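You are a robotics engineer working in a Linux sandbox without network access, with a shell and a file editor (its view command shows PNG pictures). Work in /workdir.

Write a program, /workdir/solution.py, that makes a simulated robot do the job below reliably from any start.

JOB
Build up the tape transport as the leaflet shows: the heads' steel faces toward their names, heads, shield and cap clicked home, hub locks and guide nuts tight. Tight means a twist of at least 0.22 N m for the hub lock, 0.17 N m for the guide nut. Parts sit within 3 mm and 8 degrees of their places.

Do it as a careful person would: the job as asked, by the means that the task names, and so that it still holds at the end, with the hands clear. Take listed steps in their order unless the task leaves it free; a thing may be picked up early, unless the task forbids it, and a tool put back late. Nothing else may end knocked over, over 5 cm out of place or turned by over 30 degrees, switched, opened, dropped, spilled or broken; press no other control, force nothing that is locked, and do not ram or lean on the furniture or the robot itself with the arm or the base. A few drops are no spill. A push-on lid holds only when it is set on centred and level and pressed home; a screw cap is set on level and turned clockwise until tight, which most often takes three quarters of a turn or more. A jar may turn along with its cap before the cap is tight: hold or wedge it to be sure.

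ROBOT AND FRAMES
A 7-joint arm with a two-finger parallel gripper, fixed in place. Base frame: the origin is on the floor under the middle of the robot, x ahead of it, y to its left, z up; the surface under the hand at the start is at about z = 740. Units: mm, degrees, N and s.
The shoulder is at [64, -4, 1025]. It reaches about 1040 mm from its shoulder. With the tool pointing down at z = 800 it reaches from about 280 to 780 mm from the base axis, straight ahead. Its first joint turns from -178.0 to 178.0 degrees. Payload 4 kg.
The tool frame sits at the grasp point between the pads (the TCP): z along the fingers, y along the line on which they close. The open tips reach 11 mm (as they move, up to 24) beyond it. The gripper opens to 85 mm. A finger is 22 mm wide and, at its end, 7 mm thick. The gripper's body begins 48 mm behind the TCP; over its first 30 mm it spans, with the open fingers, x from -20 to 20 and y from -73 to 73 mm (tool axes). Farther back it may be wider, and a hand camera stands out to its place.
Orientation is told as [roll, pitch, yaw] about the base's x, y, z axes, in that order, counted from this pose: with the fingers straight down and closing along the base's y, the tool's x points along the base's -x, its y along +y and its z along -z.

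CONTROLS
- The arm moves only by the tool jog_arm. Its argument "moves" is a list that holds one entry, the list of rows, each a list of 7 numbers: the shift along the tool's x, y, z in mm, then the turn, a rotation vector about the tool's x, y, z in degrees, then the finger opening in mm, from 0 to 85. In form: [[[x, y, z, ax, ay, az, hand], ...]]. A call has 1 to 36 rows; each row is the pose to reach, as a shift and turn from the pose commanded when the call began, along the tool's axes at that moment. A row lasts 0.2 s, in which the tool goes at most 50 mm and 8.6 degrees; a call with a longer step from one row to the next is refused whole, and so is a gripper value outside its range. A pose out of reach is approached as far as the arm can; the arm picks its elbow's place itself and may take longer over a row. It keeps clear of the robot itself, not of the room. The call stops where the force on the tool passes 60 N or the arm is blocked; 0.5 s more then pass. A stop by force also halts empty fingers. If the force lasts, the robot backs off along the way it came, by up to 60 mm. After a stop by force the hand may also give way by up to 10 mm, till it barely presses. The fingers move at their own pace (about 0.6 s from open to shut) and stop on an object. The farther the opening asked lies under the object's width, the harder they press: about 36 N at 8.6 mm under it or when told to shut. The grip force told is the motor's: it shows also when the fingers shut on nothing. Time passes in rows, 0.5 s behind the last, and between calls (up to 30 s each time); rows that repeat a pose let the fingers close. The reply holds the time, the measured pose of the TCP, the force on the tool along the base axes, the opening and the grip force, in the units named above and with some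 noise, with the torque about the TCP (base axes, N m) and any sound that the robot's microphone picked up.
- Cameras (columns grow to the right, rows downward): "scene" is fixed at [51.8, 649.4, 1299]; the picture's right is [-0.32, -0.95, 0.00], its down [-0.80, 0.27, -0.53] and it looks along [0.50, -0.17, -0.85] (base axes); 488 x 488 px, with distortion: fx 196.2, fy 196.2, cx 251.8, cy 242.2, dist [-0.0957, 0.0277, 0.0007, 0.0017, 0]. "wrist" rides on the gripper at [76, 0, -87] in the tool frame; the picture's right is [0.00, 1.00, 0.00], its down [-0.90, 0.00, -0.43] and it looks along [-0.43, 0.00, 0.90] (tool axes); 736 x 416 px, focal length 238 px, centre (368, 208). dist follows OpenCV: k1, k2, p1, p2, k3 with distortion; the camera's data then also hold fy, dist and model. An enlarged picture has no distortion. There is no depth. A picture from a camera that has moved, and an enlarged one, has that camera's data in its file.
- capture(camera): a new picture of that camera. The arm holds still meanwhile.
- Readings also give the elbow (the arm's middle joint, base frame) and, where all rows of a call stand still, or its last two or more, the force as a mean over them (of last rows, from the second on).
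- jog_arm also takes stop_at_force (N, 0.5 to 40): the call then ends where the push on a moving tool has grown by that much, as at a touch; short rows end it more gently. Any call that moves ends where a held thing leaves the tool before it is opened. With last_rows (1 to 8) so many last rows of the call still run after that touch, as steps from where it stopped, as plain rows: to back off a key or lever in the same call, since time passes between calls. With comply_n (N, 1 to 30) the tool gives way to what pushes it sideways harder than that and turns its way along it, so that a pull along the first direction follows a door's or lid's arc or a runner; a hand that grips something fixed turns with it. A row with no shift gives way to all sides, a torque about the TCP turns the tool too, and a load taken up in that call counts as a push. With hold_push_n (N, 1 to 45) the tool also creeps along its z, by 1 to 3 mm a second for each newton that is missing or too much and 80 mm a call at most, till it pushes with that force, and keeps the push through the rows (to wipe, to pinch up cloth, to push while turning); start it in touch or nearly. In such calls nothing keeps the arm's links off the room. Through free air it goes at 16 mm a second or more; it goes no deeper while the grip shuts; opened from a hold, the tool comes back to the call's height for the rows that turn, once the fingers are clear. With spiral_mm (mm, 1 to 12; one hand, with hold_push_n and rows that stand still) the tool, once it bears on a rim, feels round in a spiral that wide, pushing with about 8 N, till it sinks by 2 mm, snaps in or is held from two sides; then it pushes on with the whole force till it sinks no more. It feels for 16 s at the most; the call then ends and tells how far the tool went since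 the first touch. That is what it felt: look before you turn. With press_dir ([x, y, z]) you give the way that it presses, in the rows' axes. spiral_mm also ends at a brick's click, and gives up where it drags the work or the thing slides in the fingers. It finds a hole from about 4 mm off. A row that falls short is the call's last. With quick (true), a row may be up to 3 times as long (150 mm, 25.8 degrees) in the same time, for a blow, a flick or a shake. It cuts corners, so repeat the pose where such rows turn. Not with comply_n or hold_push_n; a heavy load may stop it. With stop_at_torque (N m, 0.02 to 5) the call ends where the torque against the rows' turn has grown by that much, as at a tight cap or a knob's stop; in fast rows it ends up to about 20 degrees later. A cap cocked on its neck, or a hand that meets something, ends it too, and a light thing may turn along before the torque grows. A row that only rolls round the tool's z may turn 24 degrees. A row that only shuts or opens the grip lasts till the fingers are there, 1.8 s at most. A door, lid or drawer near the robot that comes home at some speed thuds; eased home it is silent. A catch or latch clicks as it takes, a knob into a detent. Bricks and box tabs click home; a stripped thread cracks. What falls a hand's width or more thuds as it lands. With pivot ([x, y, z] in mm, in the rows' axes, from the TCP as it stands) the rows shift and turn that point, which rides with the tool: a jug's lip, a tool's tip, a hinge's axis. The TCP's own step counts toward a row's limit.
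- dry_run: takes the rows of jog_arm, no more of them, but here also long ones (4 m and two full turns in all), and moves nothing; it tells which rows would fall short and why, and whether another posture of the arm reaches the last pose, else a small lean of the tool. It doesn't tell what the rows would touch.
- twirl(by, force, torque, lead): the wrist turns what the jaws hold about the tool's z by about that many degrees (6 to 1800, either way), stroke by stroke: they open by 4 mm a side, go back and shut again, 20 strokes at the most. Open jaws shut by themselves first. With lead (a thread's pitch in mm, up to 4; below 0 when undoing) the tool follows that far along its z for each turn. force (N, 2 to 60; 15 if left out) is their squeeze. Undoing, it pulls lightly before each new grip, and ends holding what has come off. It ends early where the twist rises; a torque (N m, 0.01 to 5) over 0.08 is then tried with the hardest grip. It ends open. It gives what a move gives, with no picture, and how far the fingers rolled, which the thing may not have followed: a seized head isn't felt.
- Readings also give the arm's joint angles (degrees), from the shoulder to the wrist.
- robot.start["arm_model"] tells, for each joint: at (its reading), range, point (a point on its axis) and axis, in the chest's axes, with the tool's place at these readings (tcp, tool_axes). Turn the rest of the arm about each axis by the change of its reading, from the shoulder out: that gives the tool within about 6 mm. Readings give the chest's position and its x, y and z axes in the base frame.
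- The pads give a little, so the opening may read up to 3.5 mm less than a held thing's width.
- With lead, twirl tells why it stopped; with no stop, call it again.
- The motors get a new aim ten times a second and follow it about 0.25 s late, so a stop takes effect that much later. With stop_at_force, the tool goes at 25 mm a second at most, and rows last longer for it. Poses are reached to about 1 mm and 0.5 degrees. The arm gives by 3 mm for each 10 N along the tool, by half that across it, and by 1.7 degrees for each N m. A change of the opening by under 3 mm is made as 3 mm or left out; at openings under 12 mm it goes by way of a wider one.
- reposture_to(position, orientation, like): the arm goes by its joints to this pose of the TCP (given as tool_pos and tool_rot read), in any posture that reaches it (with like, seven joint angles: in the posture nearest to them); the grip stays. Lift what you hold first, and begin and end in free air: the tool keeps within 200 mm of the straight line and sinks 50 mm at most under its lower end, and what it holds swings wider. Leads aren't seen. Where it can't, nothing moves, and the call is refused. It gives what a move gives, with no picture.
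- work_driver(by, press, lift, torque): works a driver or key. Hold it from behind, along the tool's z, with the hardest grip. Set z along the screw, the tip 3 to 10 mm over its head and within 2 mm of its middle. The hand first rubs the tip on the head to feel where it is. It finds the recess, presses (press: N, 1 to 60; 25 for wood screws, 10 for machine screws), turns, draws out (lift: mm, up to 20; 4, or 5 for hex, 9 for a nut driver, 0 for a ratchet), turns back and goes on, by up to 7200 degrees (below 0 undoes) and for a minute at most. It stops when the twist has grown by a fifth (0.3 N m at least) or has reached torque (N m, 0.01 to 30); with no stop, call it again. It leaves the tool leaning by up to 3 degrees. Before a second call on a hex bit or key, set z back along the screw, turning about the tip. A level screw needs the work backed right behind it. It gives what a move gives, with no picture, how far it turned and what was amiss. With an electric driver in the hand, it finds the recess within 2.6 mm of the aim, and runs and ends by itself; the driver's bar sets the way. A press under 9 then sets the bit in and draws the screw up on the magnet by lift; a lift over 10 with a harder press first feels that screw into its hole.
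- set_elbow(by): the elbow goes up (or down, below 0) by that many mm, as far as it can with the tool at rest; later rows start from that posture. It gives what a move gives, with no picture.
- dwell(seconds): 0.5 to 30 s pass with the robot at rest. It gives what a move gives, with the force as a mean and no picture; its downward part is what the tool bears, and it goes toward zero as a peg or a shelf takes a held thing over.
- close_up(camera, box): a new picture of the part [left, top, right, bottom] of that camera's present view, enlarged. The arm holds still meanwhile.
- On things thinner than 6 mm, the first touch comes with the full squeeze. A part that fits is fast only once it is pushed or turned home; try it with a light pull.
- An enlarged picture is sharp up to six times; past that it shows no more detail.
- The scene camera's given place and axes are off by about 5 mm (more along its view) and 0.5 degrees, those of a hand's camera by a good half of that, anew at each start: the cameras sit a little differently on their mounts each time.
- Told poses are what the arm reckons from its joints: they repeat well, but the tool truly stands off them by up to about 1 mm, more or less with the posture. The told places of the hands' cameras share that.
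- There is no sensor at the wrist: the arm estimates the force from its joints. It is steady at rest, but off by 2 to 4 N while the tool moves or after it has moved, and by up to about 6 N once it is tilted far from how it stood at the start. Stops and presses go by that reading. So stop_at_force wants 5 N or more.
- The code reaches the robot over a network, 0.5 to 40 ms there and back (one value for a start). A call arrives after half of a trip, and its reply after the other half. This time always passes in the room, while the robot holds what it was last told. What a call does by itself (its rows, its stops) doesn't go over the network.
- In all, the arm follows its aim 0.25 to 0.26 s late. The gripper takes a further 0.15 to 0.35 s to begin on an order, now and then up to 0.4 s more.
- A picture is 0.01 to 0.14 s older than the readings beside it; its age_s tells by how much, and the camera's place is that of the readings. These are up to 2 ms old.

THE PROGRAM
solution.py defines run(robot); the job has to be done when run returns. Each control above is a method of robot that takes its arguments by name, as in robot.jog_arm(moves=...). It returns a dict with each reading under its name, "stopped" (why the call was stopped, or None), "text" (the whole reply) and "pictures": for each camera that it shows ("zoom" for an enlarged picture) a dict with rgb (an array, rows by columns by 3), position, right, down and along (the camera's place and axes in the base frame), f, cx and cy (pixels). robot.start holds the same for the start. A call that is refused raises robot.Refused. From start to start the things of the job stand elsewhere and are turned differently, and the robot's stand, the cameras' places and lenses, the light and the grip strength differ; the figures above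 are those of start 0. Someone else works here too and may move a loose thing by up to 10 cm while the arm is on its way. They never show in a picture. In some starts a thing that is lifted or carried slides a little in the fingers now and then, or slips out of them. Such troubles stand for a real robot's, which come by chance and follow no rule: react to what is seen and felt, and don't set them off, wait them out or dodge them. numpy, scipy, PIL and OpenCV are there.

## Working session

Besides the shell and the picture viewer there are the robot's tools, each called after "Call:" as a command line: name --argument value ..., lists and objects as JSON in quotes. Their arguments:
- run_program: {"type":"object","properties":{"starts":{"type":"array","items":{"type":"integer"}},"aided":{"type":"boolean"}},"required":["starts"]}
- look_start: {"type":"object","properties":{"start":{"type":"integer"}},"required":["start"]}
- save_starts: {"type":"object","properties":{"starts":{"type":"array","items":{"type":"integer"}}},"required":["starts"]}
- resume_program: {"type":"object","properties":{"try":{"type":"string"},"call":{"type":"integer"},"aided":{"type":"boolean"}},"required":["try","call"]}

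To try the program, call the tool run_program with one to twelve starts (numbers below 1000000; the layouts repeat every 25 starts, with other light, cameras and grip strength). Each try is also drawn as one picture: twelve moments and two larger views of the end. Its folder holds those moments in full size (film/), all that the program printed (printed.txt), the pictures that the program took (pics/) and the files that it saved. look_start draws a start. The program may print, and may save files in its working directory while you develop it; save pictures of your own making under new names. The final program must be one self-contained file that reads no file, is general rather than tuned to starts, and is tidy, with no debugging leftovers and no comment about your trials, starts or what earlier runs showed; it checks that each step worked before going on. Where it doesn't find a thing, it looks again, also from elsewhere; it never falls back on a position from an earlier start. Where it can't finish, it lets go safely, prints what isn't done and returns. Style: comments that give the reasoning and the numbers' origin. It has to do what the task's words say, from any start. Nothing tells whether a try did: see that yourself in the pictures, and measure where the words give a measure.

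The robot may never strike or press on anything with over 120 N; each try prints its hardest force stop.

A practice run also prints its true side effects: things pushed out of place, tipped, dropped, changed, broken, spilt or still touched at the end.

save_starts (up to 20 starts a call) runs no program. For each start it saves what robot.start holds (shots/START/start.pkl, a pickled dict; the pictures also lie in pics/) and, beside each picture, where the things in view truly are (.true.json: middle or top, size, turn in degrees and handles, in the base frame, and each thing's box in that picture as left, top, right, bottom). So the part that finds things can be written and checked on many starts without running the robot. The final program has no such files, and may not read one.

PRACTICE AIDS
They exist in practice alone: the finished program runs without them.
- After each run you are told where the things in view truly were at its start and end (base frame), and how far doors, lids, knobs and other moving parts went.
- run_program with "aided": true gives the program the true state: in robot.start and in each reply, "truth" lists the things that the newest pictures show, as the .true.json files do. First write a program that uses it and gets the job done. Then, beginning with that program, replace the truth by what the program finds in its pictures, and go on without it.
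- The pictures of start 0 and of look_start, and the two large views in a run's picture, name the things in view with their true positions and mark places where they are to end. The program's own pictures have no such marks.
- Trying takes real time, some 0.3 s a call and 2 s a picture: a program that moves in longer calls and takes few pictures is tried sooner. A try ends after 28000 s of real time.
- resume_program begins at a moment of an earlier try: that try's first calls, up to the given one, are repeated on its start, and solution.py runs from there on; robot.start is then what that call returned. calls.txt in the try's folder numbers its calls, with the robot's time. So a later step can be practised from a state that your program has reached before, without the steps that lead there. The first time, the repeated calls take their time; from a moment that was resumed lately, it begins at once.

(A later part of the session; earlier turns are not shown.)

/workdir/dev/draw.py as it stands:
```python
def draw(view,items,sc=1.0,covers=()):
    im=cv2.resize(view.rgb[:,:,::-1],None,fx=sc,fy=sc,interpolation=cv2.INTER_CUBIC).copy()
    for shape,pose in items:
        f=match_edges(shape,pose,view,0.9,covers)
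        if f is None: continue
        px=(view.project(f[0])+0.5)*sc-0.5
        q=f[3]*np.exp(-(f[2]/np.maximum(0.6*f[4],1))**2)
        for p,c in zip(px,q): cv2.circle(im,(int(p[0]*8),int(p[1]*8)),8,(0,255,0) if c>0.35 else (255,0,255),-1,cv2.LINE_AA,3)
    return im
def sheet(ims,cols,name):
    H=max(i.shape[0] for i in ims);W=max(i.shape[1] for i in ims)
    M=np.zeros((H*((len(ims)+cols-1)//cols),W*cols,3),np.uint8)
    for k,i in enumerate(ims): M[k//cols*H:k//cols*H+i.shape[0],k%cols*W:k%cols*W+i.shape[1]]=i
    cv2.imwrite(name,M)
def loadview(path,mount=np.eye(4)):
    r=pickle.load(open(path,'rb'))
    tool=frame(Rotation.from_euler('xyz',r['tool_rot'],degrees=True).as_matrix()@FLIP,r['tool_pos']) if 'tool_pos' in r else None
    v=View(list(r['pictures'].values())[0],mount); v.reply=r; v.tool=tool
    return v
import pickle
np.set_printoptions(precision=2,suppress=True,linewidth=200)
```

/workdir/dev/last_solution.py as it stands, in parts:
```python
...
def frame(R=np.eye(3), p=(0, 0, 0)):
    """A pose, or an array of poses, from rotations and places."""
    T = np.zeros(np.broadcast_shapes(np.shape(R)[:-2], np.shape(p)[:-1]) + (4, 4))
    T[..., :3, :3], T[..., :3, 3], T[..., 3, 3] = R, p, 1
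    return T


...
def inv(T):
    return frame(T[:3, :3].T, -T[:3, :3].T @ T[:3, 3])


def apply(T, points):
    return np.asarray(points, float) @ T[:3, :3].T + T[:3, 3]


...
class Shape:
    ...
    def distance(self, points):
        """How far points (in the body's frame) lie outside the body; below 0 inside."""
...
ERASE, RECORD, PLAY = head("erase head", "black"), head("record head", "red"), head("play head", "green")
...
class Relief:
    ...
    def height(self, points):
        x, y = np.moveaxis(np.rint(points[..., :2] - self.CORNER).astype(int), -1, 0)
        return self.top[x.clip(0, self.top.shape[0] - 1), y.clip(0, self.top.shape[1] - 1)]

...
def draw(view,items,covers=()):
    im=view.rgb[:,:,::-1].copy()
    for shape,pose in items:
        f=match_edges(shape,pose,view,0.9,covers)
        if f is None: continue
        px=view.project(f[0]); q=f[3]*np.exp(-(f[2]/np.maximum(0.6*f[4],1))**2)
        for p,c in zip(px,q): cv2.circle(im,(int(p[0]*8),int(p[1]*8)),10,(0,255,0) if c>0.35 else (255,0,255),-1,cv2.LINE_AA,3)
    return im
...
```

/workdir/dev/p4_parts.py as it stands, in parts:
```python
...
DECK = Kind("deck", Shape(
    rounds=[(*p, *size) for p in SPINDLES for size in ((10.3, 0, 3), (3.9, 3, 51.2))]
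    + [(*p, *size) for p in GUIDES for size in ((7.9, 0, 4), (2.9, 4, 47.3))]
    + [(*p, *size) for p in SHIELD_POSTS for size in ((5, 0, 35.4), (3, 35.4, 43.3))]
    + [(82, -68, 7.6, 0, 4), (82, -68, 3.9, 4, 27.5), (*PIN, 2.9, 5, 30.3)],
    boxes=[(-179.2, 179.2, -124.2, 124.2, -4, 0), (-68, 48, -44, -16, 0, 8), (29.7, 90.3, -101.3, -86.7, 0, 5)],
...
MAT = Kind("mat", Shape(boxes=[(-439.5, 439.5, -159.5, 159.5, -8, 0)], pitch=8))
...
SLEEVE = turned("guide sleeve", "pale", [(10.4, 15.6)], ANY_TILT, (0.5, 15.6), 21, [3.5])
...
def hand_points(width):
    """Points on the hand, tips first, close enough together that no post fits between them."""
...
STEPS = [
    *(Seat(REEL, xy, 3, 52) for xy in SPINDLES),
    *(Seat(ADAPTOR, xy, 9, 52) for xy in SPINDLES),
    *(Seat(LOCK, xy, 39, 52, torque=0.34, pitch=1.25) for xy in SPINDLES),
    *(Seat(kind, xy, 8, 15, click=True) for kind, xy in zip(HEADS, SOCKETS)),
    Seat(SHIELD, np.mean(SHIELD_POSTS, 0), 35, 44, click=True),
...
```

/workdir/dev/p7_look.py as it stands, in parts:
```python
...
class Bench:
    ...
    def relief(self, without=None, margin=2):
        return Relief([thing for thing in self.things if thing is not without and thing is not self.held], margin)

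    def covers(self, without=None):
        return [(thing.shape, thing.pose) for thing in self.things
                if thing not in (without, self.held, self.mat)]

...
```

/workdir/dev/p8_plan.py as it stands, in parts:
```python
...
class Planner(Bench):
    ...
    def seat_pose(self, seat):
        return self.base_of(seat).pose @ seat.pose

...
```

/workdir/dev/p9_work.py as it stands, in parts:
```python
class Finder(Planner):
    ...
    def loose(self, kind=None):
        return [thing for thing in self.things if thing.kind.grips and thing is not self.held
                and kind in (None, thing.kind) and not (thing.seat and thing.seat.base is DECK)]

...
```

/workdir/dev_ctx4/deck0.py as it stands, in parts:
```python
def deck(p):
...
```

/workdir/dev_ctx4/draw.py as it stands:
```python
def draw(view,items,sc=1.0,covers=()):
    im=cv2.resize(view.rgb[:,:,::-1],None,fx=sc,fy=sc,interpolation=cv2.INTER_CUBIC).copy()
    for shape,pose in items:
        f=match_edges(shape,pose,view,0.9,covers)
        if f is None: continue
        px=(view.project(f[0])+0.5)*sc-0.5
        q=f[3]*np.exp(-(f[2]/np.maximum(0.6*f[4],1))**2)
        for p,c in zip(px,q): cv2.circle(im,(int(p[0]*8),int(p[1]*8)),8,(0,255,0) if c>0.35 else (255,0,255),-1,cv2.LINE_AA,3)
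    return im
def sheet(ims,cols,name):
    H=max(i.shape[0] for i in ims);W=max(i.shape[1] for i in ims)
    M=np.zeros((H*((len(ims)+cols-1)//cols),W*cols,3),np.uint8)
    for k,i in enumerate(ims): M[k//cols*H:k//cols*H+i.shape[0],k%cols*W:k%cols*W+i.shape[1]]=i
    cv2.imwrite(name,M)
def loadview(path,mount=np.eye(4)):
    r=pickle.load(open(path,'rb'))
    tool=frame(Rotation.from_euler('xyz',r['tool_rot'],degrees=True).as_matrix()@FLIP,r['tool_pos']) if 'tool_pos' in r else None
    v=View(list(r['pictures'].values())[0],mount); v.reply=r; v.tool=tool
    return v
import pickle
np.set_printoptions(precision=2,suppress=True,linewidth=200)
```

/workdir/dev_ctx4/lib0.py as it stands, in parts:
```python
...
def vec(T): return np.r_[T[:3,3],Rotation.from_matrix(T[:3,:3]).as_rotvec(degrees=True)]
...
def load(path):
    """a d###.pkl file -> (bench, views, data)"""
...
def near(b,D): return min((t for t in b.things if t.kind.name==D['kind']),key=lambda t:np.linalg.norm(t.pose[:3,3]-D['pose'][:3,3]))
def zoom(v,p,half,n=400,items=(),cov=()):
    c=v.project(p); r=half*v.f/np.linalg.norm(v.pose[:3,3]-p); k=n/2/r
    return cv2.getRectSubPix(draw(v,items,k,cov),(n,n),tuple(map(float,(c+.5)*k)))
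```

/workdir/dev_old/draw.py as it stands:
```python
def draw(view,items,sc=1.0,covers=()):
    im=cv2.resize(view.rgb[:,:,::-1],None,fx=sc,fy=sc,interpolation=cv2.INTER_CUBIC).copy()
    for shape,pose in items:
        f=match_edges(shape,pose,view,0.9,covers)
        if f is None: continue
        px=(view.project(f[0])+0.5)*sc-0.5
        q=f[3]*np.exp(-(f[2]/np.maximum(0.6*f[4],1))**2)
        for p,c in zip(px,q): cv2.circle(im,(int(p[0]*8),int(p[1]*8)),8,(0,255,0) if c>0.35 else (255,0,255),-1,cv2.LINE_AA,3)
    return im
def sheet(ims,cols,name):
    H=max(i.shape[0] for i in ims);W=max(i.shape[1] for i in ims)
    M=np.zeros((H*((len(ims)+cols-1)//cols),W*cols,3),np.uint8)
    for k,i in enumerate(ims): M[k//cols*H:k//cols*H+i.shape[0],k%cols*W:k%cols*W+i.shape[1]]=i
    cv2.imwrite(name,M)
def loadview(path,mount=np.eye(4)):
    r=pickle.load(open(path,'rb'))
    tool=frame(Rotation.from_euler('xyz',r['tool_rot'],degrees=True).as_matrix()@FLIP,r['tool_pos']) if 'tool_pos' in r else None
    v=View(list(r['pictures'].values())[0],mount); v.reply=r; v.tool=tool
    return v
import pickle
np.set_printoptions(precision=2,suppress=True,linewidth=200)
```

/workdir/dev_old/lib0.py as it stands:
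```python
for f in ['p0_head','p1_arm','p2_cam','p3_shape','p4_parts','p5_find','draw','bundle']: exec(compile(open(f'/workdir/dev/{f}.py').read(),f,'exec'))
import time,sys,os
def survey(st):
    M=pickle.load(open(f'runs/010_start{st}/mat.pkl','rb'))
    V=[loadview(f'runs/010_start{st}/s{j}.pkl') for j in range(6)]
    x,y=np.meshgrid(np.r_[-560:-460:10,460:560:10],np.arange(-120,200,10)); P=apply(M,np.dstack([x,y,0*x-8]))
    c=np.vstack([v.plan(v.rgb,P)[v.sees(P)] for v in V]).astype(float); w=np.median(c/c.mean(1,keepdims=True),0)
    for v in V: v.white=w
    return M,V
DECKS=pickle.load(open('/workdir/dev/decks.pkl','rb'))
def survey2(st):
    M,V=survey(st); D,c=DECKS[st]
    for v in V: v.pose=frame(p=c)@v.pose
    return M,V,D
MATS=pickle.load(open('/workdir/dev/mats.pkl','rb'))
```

```bash
cd /workdir; python3 dev/s.py 3 | grep -v "search; lacking" | cut -c1-230 | head -150
```

```text
/042_start5 grip 27.7 ['t=1260'] ['10:40:58']
deck [452.61, 343.62, 784.31, -1.41, -0.73, -127.6] mount [-1.79, -4.55, 2.33, -0.08, -0.12, 0.14] 0.69 ok
002 reetab i0.69 L0/1 l.03/.02
   SETBACK the reel table has moved t=102 call=38 F=[0.7 1.1 2.1] w=47.2 [707.7 190.9 819.8]
004 reetab i0.70 L0/1 h.76 p0.9 v.78 ok
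009 reetab i0.03/0.03 MV19 up0.91
   SETBACK the reel table is not where it was t=157 call=65 F=[ 0.9 -0.5 0.1] w=85.3 [688.9 190.3 841. ]
011 reetab i0.75 L0/1 h.78 p0.4 v.77 ok
016 hubada i0.68 L8/6 h.79 p0.7 v.78 ok
021 hubada i0.66 L0/1 h.71 p0.8 v.79 ok
026 hubloc i0.72 L0/1 h.66(-0.1,2.1) p4.2 p4.1 v.81(0.4,-0.0,3.0) ok
031 hubloc i0.65 L15/14 h.76 p2.9 p2.9 v.81(-0.0,0.8,3.1) ok
036 erahea i0.57/0.42 MV9 up-0.00 >mat l.48/.70 h.64 p0.3
039 erahea i0.68/0.50 up-0.00 L53/38 >rack l.43/.77 h.82 p-0.4 v.71 L0/1 h.73 p6.4 p5.7* p0.7 v.65 ok
048 rechea i0.68/0.51 up-0.00 L8/8 >mat h.77(-0.4,2.3) p0.7
051 rechea i0.62/0.41 up0.00 L67/23 >rack h.78 loc0.76(1.3,-0.2) p-0.4 v.83 L0/1 h.76 p6.4 p4.7* p0.8 v.78 ok
060 plahea i0.64/0.52 up-0.00
061 plahea i0.67/0.46 up-0.00 L38/53 >rack J
    untangle [42.9, 47.0, -32.4, 117.2, 16.9, -8.2, -152.8] [ 65.54 41.4 0. 118.02 -112.78 24.97 -32.14]
   h.80(-1.2,-0.7) loc0.85(1.0,-0.0) p-0.2 v.81 L0/1 h.69 p6.4 p4.5* p1.0 v.83 ok
070 shi i0.78 L0/1 h.80 p1.4.* p0.5 v.87 ok
075 guifla i0.75 L0/1 h.85 p1.4 v.79 ok
080 guifla i0.72 L0/1 h.72 p1.1 v.81 ok
085 guisle i0.83 L0/1 h.77 p1.0 v.40 ok
090 guisle i0.85 L30/29 h.71(1.3,-0.3) p1.4 v.68 ok
095 guifla i0.66/0.42 L9/6 h.77 p0.3 v.82 ok
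100 guifla i0.71 L0/1 h.76 p0.8 v.78 ok
105 guinut i0.61 up0.88 L21/6 h.74(0.5,1.8) p7.8 p7.7 v.78(0.4,-0.1,6.5) ok
110 guinut i0.63 L2/1 h.75 p6.0 p6.0 v.80(0.3,0.1,6.5) ok
115 pinrol i0.80 L8/7 h.69 p1.1 v.86 ok
120 cap i0.73 L0/1 h.77(0.0,2.8) p1.9 p1.4 p1.8 v.82(-0.0,-0.5,1.6) ok
/042_start6 grip 27.3 ['t=2118'] ['10:51:00']
deck [494.08, 269.72, 788.28, 0.11, 0.19, -44.86] mount [0.09, -1.24, 0.15, -0.01, 0.11, 0.29] 0.68 ok
002 reetab i0.79 h.71 p-0.6 v.79 ok
007 reetab i0.72 L7/7 h.70 p0.2 v.77 ok
012 hubada i0.69 l.50/.61 h.73 p-0.5 v.77 ok
017 hubada i0.59 L23/22 h.82 p0.1 v.78 ok
022 hubloc i0.76 h.68(0.2,1.9) p3.2 p3.2 v.80(-0.3,-0.6,3.4) ok
027 hubloc i0.70 L8/7 h.73 p4.0 p4.0 v.80(-0.4,-0.6,3.9) ok
032 erahea i0.59/0.48 up-0.00
033 erahea i0.61/0.47 up0.00 L45/45 l.40/.71 h.70 p6.4 p6.3... p-3.8 v.16(1.1,1.3,8.0)
   SETBACK the erase head is not on its seat t=446 call=220 F=[ 0.8 -0.4 -0.6] w=85.1 [437.2 280.1 887.6]
048 erahea i0.14/0.14 MV13 up-0.40
   SETBACK the erase head is not where it was t=630 call=278 F=[ 2.1 -0.8 -1.4] w=85.1 [893.7 120.3 893. ]
051 erahea i0.11/0.11 MV16 up0.00
   SETBACK the erase head is not where it was t=692 call=302 F=[ 0.1 -1.1 1.2] w=85.1 [526.2 -56.1 844.3]
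063 erahea i0.08/0.06 MV11 up0.83
   SETBACK the erase head is not where it was t=894 call=362 F=[ 0.5 -0.7 -0.6] w=85.1 [289.8 721.4 836.9]
075 erahea i0.08/0.06 MV17 up0.07
   SETBACK the erase head is not where it was t=1102 call=422 F=[ 0.8 -0.8 1.2] w=85.1 [293.5 723.1 839. ]
081 erahea i0.43/0.39 MV7 up0.91
082 erahea i0.46/0.26 MV7 up0.88 L21/7 h.73(0.2,1.8) p5.0 p2.9* p-0.5 v.55 ok
087 rechea i0.58/0.53 up-0.53
088 rechea i0.56/0.46 up-0.50
089 rechea i0.57/0.49 up-0.53 L6/38 >mat h.69(-0.2,-1.6) p1.1
092 rechea i0.64/0.51 up-0.00 L68/23 h.78 p5.6 p3.9* p-0.1 v.81 ok
097 plahea i0.56/0.42 MV8 up0.00 >mat h.66 p0.0
100 plahea i0.60/0.38 up0.00 L67/23 h.72 p6.4 p4.8.* p0.8 v.75 ok
105 shi i0.76 h.65 p0.4.* p-0.8 v.82 ok
110 guifla i0.71 h.68 p-0.2 v.77 ok
115 guifla i0.71 up0.95 L3/15 h.74(0.3,1.5) p0.8 v.76 ok
120 guisle i0.85 h.59 p34.0 p-0.1 v.66 ok
125 guisle i0.73 up-0.00 L60/30 J
   SETBACK the fingers met something t=1704 call=700 F=[1.4 1. 5.9] w=36.1 [810.7 -37.2 767.9]
128 guisle i0.74 up-0.00 L60/30
   SETBACK the fingers met something t=1740 call=718 F=[ 1.1 1.9 10.8] w=35.6 [811.1 -38.2 767.2]
131 guisle i0.73 up-0.00 L25/0 >mat h.80 p0.1
134 guisle i0.82 up0.00 L67/22 h.76 p1.0 v.68 ok
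139 guifla i0.70 h.72(-1.6,0.8) p-0.3 v.81 ok
144 guifla i0.73 L22/22 h.84(-0.6,-1.7) p0.5 v.77 ok
149 guinut i0.68 up0.89 L20/8 h.67 p6.5 p6.5 v.76(0.0,-0.6,6.2) ok
154 guinut i0.71 h.73 p6.7 p6.7 v.81(-0.8,-0.1,7.2) ok
159 pinrol i0.76 h.70(0.2,1.8) p0.8 v.81 ok
164 cap i0.58/0.39 up-0.00 L23/68 h.73(0.1,-1.6) loc0.35(1.4,0.1) h.73 loc0.37(1.4,0.1) p2.8 p2.1* p1.6 v.78(-0.1,-0.1,1.3) ok
/042_start7 grip 35.7 ['t=1203'] ['10:41:00']
deck [424.12, 410.18, 788.27, 0.03, 0.04, -44.97] mount [-0.13, 0.88, 6.28, -0.28, 0.14, -0.12] 0.68 ok
002 reetab i0.82 L7/8 h.79 p-0.0 v.82 ok
007 reetab i0.80 h.78 p-0.3 v.81 ok
012 hubada i0.78 L15/15 h.83 p-0.4 v.78 ok
017 hubada i0.65 L20/30 h.77 p-0.7 v.82 ok
022 hubloc i0.78 h.74 p3.3 p3.3 v.85(-0.3,-0.5,3.5) ok
027 hubloc i0.84 h.76 p3.6 p3.5 v.86(-0.0,-0.3,3.4) ok
032 erahea i0.67/0.51 up0.00 >mat h.60(1.4,1.4) p1.7 p1.4
035 erahea i0.71/0.56 up0.00 L67/23 h.80 p6.0 p3.7* p-0.7 v.67 ok
040 rechea i0.65/0.41 up0.62 L14/38 h.75(-0.9,-1.9) p5.3 p3.5* p0.2 v.82 ok
045 plahea i0.65/0.49 up0.00 >mat
   SETBACK the hand was stopped on its way t=530 call=262 F=[-0.9 3.4 -0.6] w=17.5 stopped in row 15: the held thing left the tool; the commanded pose is now [490.3 414.6 904.6]
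048 plahea i0.80/0.58 up-0.00 >mat h.76(-0.7,-2.0) p0.5
051 plahea i0.69/0.49 up0.00 L67/22
   SETBACK the fingers met something t=612 call=299 F=[1.9 3.2 3.9] w=38.8 stopped in row 4: the force on the tool changed by as much as was asked; th [628.1 160.9 774.9]
054 plahea i0.64/0.48 up-0.00 >mat h.76(-0.5,1.9) p0.1
057 plahea i0.73/0.50 up-0.00 L68/22 h.68 p4.9 p4.4.* p-0.2 v.74 ok
062 shi i0.64 MV15 L14/7 h.79 p0.5.. p-1.1 v.88 ok
067 guifla i0.74 h.83 p30.7 p0.2 v.83 ok
072 guifla i0.79 L8/8 h.80(-0.3,-1.7) p0.0 v.83 ok
077 guisle i0.92 h.75 p-0.3 v.68 ok
082 guisle i0.83 L7/8 h.76 p-0.3 v.69 ok
087 guifla i0.68 L15/15 h.71 p-0.0 v.84 ok
092 guifla i0.68/0.38 L15/15 h.71 p0.3 v.83 ok
097 guinut i0.73 h.84 p6.1 p6.1 v.82(0.6,-0.2,6.4) ok
102 guinut i0.75 h.82 p6.4 p6.4 v.79(-0.8,-0.1,6.7) ok
107 pinrol i0.86 h.73 p24.6 p24.3 h.74 p24.2 p0.1 v.82 ok
114 cap i0.78 h.74(-0.6,-1.8) p1.8 p1.3* p0.7 v.78 ok
```

```bash
cd /workdir; R=runs/042_start6; grep -n -A16 "d033_" $R/log.txt | cut -c1-230; grep -A7 "d125_\|d128_" $R/log.txt | cut -c1-230;  grep -A6 "d051_" runs/042_start7/log.txt | cut -c1-230; cat > /tmp/a.py <<'E'
exec(open('/workdir/dev/lib0.py').read())
R='/workdir/runs/042_start6/'
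ims=[]
b,V,D=load(R+'d035_hold.pkl'); ims.append(zoom(V[0],D['pose'][:3,3],35,420,[(ERASE.shape,D['pose'])]))
b,V,D=load(R+'d036_locate.pkl'); p=b.seat_pose(STEPS[6])[:3,3]; ims.append(zoom(V[0],p,50,420,[(DECK.shape,D['pose'])]))
b,V,D=load(R+'d037_verify.pkl'); ims+=[zoom(v,p,60,420) for v in V]
b,V,D=load(R+'d082_inspect.pkl'); ims+=[zoom(v,D['pose'][:3,3],60,420,[(ERASE.shape,D['pose'])]) for v in V[:2]]
print(apply(inv(b.deck.pose),D['pose'][:3,3]))
b,V,D=load(R+'d125_inspect.pkl'); ims+=[zoom(v,D['pose'][:3,3],70,420,[(SLEEVE.shape,D['pose']),(MAT.shape,b.mat.pose)]) for v in V[:2]]
cv2.imwrite('/workdir/view/a.jpg',np.vstack([np.hstack(ims[:4]),np.hstack(ims[4:])]))
E
python3 /tmp/a.py
```

```text
74:erase head inspect 4 0.61 rival 0.47 (was 0.52) [ 94.85 555.41 749.96] moved [ 1.02 -2.   -1.49] up [-1.  0.  0.] d033_inspect t=390 call=191 F=[0.7 0.  0.6] w=85.1 
75-  plan c=7.2 lean 45/45 t=24 open=39 to deck hold [   7.78    1.     30.95   -0.   -135.     -0.  ]
76-  JOINTS [ 66.63  71.01   0.    44.55 -32.7   95.63 136.56] [53.7, 77.6, -45.8, 43.5, 6.8, 91.2, 118.5] (np.float64(1.8665824783813438), 0.5116098159573962)
77-  last 0.40/0.71 [ 0.18  0.02 -0.  ] d034_last
78-  down [-0.04 -0.28 -0.18  0.36  0.03 -0.05] t=406 call=197 F=[-0.5 -1.2  1.8] w=39.5 
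79-  grip 24 t=407 call=198 F=[-0.5 -1.2  1.9] w=23.5  25.8
80-  hold 0.70 [-0.29 -0.21 -0.  ] [-0.03 -0.97  0.04] d035_hold t=416 call=203 F=[ 2.4  1.  -0.3] w=23.5 
81-  locate 0.55 [-0.85 -0.74 -0.1   0.01  0.02  0.04] d036_locate
82-  close [-0.17 -0.38 -0.82] [ 0.08  0.04 -0.02]
83-  put left 6.4 [-0.45  0.19  6.38] t=420 call=206 F=[1.  0.8 1.9] w=23.5 stopped in row 7: the force on the tool changed by as much as was asked; th 
84-  put left 6.3 [-0.75  0.49  6.28] t=422 call=207 F=[0.5 1.3 2.7] w=23.5 stopped in row 6: the force on the tool changed by as much as was asked; th 
85-  push [-0.31 -0.28 -6.6 ] [0.4, 1.4, 16.5] False 23.5
86-  push [ -3.52   2.54 -10.1 ] [2.2, -3.2, 22.0] False 23.5
87-  push [ -5.84   5.16 -11.3 ] [6.1, -3.5, 23.5] False 23.5
88-  put left -3.8 [ 5.05 -4.31 -3.82] t=432 call=212 F=[1.7 1.  1.9] w=23.5  
89-  JOINTS [ 36.62  31.19   0.    95.6   -0.11  53.01 -93.45] [65.2, 36.6, 45.4, 96.8, -29.8, 59.2, -66.7] (np.float64(1.221748790681796), 0.25118685093653725)
90-  verify 0.16 [ 1.09  1.33  8.04  2.3  -1.98  4.17] [0.1  0.14 0.16 0.16] d037_verify
guide sleeve inspect 2 0.73 rival 0.33 (was 0.62) [830.66 -54.95 750.6 ] moved [-1.04  0.41 -1.51] up [ 0.82 -0.57 -0.  ] d125_inspect t=1689 call=693 F=[1.5 1.2 1. ] w=84.8 
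  plan c=7.3 lean 60/30 t=21 open=36 to deck hold [   0.52    0.     28.75   -0.   -150.     -0.  ]
  JOINTS [  13.97   63.72    0.     80.29   99.85   45.72 -133.37] [41.7, 76.0, 55.7, 81.7, 25.1, 9.1, -93.7] (np.float64(0.618087247291591), 0.3156752988232266)
  last 0.78/0.76 [-1.03  0.65  0.  ] d126_last
  down [ 3.89 -0.19 -2.35 -0.14 -0.37 -0.28] t=1703 call=699 F=[1.7 1.2 1.9] w=36.1 stopped in row 9: the force on the tool changed by as much as was asked; th
  down [ 3.   -0.57 -1.96  0.1  -0.79 -0.19] t=1704 call=700 F=[1.4 1.  5.9] w=36.1 
SETBACK the fingers met something t=1704 call=700 F=[1.4 1.  5.9] w=36.1  [810.7 -37.2 767.9] 
  JOINTS [ 0.27 55.43  0.   41.58  0.83 67.79 41.9 ] [-12.8, 61.8, -48.2, 40.5, 46.2, 74.4, 25.5] (np.float64(0.8264806116319632), 0.2365919779789105)
--
guide sleeve inspect 2 0.74 rival 0.29 (was 0.73) [830.56 -54.98 750.59] moved [ 0.16 -0.26 -0.03] up [ 0.82 -0.57 -0.  ] d128_inspect t=1724 call=711 F=[ 1.6 -0.1  0.6] w=85.1 
  plan c=13.3 lean 60/30 t=21 open=36 to deck hold [   0.52    0.     28.75   -0.   -150.     -0.  ]
  JOINTS [  14.07   63.63    0.     79.52   97.77   45.68 -131.32] [41.4, 75.6, 55.4, 81.0, 21.1, 10.4, -89.3] (np.float64(0.9720718611884676), 0.5090290761311935)
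  last 0.78/0.76 [-0.78  0.75 -0.  ] d129_last
  down [ 3.46  0.36 -1.6   0.45 -0.42  0.28] t=1739 call=717 F=[2.4 1.9 8.4] w=35.6 
  down [ 2.75  0.17 -0.85  0.7  -0.94  0.36] t=1740 call=718 F=[ 1.1  1.9 10.8] w=35.6 
SETBACK the fingers met something t=1740 call=718 F=[ 1.1  1.9 10.8] w=35.6  [811.1 -38.2 767.2] 
  JOINTS [ 0.36 55.46  0.   41.56  0.9  67.71 41.88] [-12.4, 61.5, -46.8, 40.4, 44.9, 74.0, 26.0] (np.float64(0.7831688802248229), 0.3350889946316379)
play head inspect 2 0.69 rival 0.49 (was 0.80) [618.71 186.72 757.91] moved [ 1.11 -1.13  0.01] up [-1. -0.  0.] d051_inspect t=597 call=292 F=[2.8 1.6 0.8] w=85.1 
  plan c=6.4 lean 67/22 t=24 open=39 to deck hold [   0.71    1.     29.59   -0.   -157.5    -0.  ]
  JOINTS [ -9.32  79.54  -0.    44.48 -54.91  99.48 132.79] [-23.1, 87.2, -49.2, 43.4, -10.3, 87.9, 115.4] (np.float64(0.6943961619744178), 0.3607564958924698)
  last 0.74/0.74 [ 0.42 -0.31 -0.01] d052_last
  down [ 7.06  0.23 -3.08  0.18 -0.44 -0.1 ] t=610 call=298 F=[ 3.8  1.8 -1.3] w=38.8 stopped in row 9: the force on the tool changed by as much as was asked; th
  down [ 6.03  0.69 -1.91 -0.13 -0.94 -0.14] t=612 call=299 F=[1.9 3.2 3.9] w=38.8 stopped in row 4: the force on the tool changed by as much as was asked; th
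SETBACK the fingers met something t=612 call=299 F=[1.9 3.2 3.9] w=38.8 stopped in row 4: the force on the tool changed by as much as was asked; th [628.1 160.9 774.9] 
[-51.15 -29.14  12.85]
```

View /workdir/view/a.jpg

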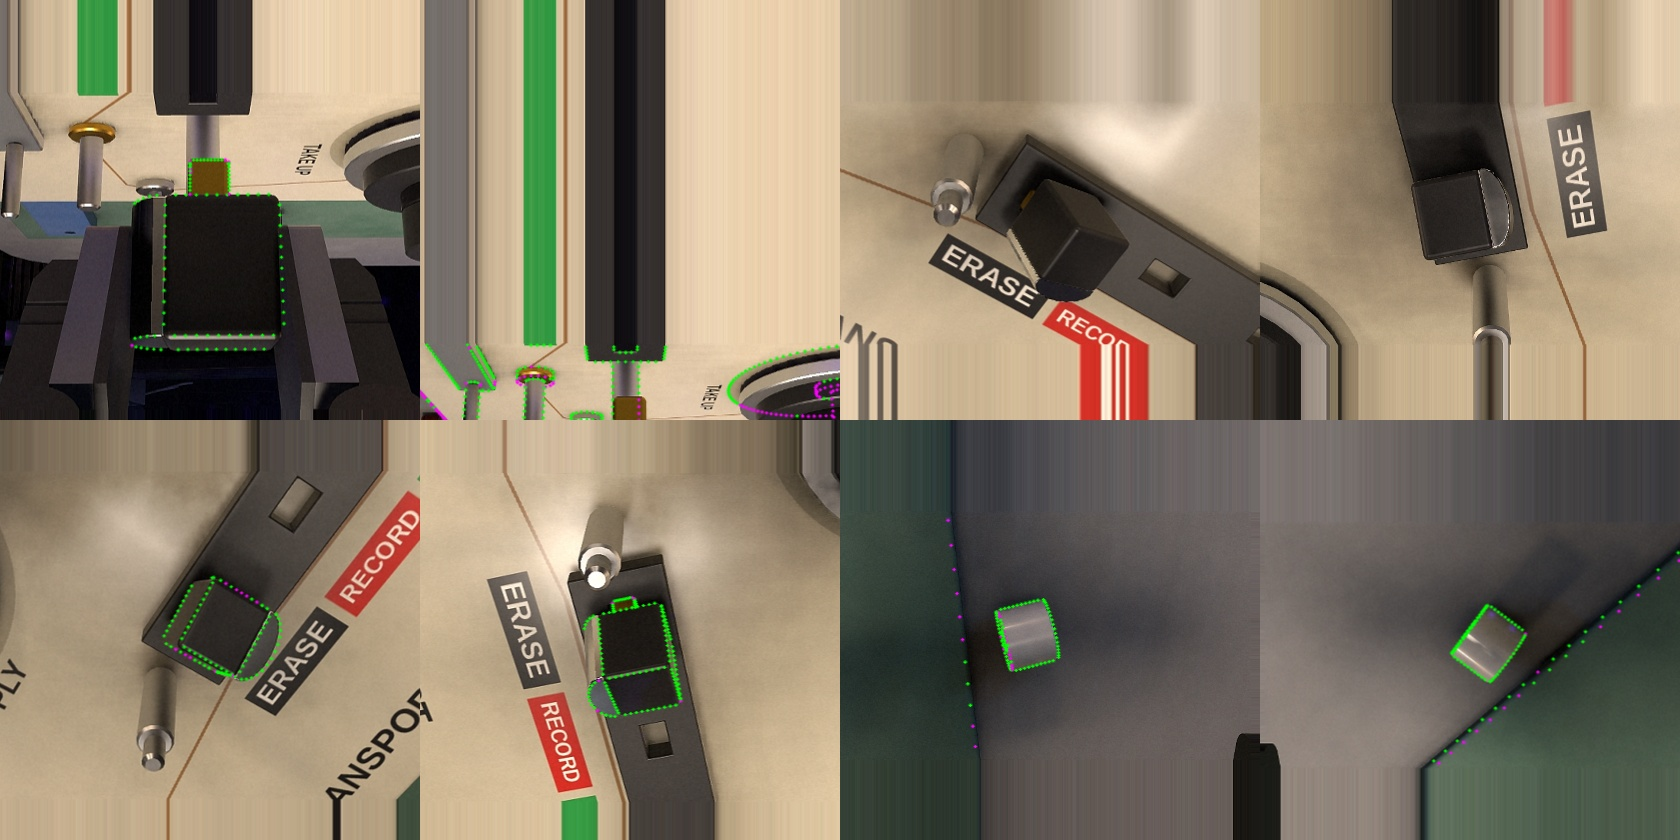

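```bash
cd /workdir; cat > /tmp/a.py <<'E'
exec(open('/workdir/dev/lib0.py').read())
ims=[]
for f,hold,op in (('042_start6/d126_last.pkl',[0.52,0,28.75,0,-150,0],36),('042_start7/d052_last.pkl',[0.71,1,29.59,0,-157.5,0],39)):
    b,V,D=load('/workdir/runs/'+f); th=near(b,D)
    H=frame(Rotation.from_rotvec(hold[3:],degrees=True).as_matrix(),hold[:3]); tool=D['pose']@inv(H)
    print(vec(tool),tool[:3,0],tool[:3,2], 'hand at',V[0].covers[0][1][:3,3])
    P=hand_points(op); W=apply(tool,P); gap=W[:,2]-b.relief(th,0).height(W)
    for lo,hi in ((0,30),(-20,0),(-50,-20),(-80,-50),(-140,-80),(-200,-140),(-400,-200)):
        m=(P[:,2]>=lo)&(P[:,2]<hi); i=np.flatnonzero(m)[gap[m].argmin()]; print('  ',lo,hi,round(gap[i],1),P[i],W[i])
    for t in b.things[1:]:
        d=t.shape.distance(apply(inv(t.pose),W))
        if d.min()<40: print('  near',t.kind.name,round(d.min(),1),P[d.argmin()],t.middle)
    ims.append(draw(V[0],[(th.shape,D['pose'])],1))
    b,V,D=load('/workdir/runs/'+f.replace('126_last','127_search').replace('052_last','053_search'))
    ims.append(draw(V[0],[(t.shape,t.pose) for t in b.loose()],1))
cv2.imwrite('/workdir/view/a.jpg',np.vstack([np.hstack(ims[:2]),np.hstack(ims[2:])]))
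E
python3 /tmp/a.py; grep -n "^\(69[3-9]\|700\)\b" runs/042_start6/calls.txt | cut -c1-200
```

```text
[810.49 -37.8  764.33 131.96 -42.41  74.32] [ 0.43 -0.25  0.87] [ 0.66 -0.57 -0.49] hand at [811.2 -38.2 803.7]
   0 30 1.5 [-11.   -25.5   22.78] [836.48 -28.03 741.54]
   -20 0 3.0 [-19.5  -50.   -15.22] [822.94  14.91 750.97]
   -50 -20 6.1 [-19.5 -50.  -21.5] [818.81  18.48 754.07]
   -80 -50 2.6 [-40.   -24.57 -78.  ] [757.1   35.91 766.18]
   -140 -80 5.7 [-40.   -24.57 -84.4 ] [752.89  39.56 769.34]
   -200 -140 22.0 [ -75.  -48. -151.] [708.45 104.63 770.  ]
   -400 -200 64.4 [ -48.    -48.   -269.67] [642.   165.35 851.9 ]
  near deck 38.2 [ -48.     26.67 -291.  ] [494.29 269.95 793.52]
  near pinch roller 2.6 [-40.   -24.57 -78.  ] [748.58  23.76 755.91]
  near guide nut 5.9 [ -75.  -16. -140.] [702.25  66.34 754.71]
  near guide sleeve 7.6 [ -3.67 -18.    22.78] [824.49 -50.18 750.57]
[627.72 160.16 768.58 -67.23 -96.36 -44.92] [-0.13  0.36  0.92] [-0.32  0.87 -0.38] hand at [627.5 160.  808.5]
   0 30 1.8 [-11.   -27.    22.41] [596.69 166.32 749.84]
   -20 0 8.5 [-19.5  -51.5  -15.59] [586.93 121.86 756.53]
   -50 -20 10.9 [-19.5  -51.5  -21.83] [588.92 116.45 758.92]
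   -80 -50 13.5 [-40. -43. -78.] [617.52  63.32 761.48]
   -140 -80 5.2 [-40.     6.14 -90.8 ] [667.72  69.18 766.38]
   -200 -140 17.1 [ -75.  -48. -151.] [640.73 -14.28 757.08]
   -400 -200 62.9 [ -48.    -48.   -205.67] [654.59 -51.98 802.95]
  near pinch roller 1.6 [ -75.   48. -140.] [746.35  33.13 747.9 ]
  near guide nut 5.2 [-40.     6.14 -90.8 ] [670.61  58.29 754.71]
  near shield 39.5 [-19.5  -51.5  -65.52] [497.31  94.74 765.95]
  near play head 7.5 [-11.   -19.5   11.91] [620.27 179.42 757.92]
693:693 1689.4 s close_up
694:694 1694.6 s jog_arm
695:695 1698.0 s set_elbow
696:696 1698.7 s jog_arm
697:697 1698.7 s close_up
698:698 1700.2 s jog_arm
699:699 1702.6 s jog_arm
700:700 1703.5 s jog_arm
```

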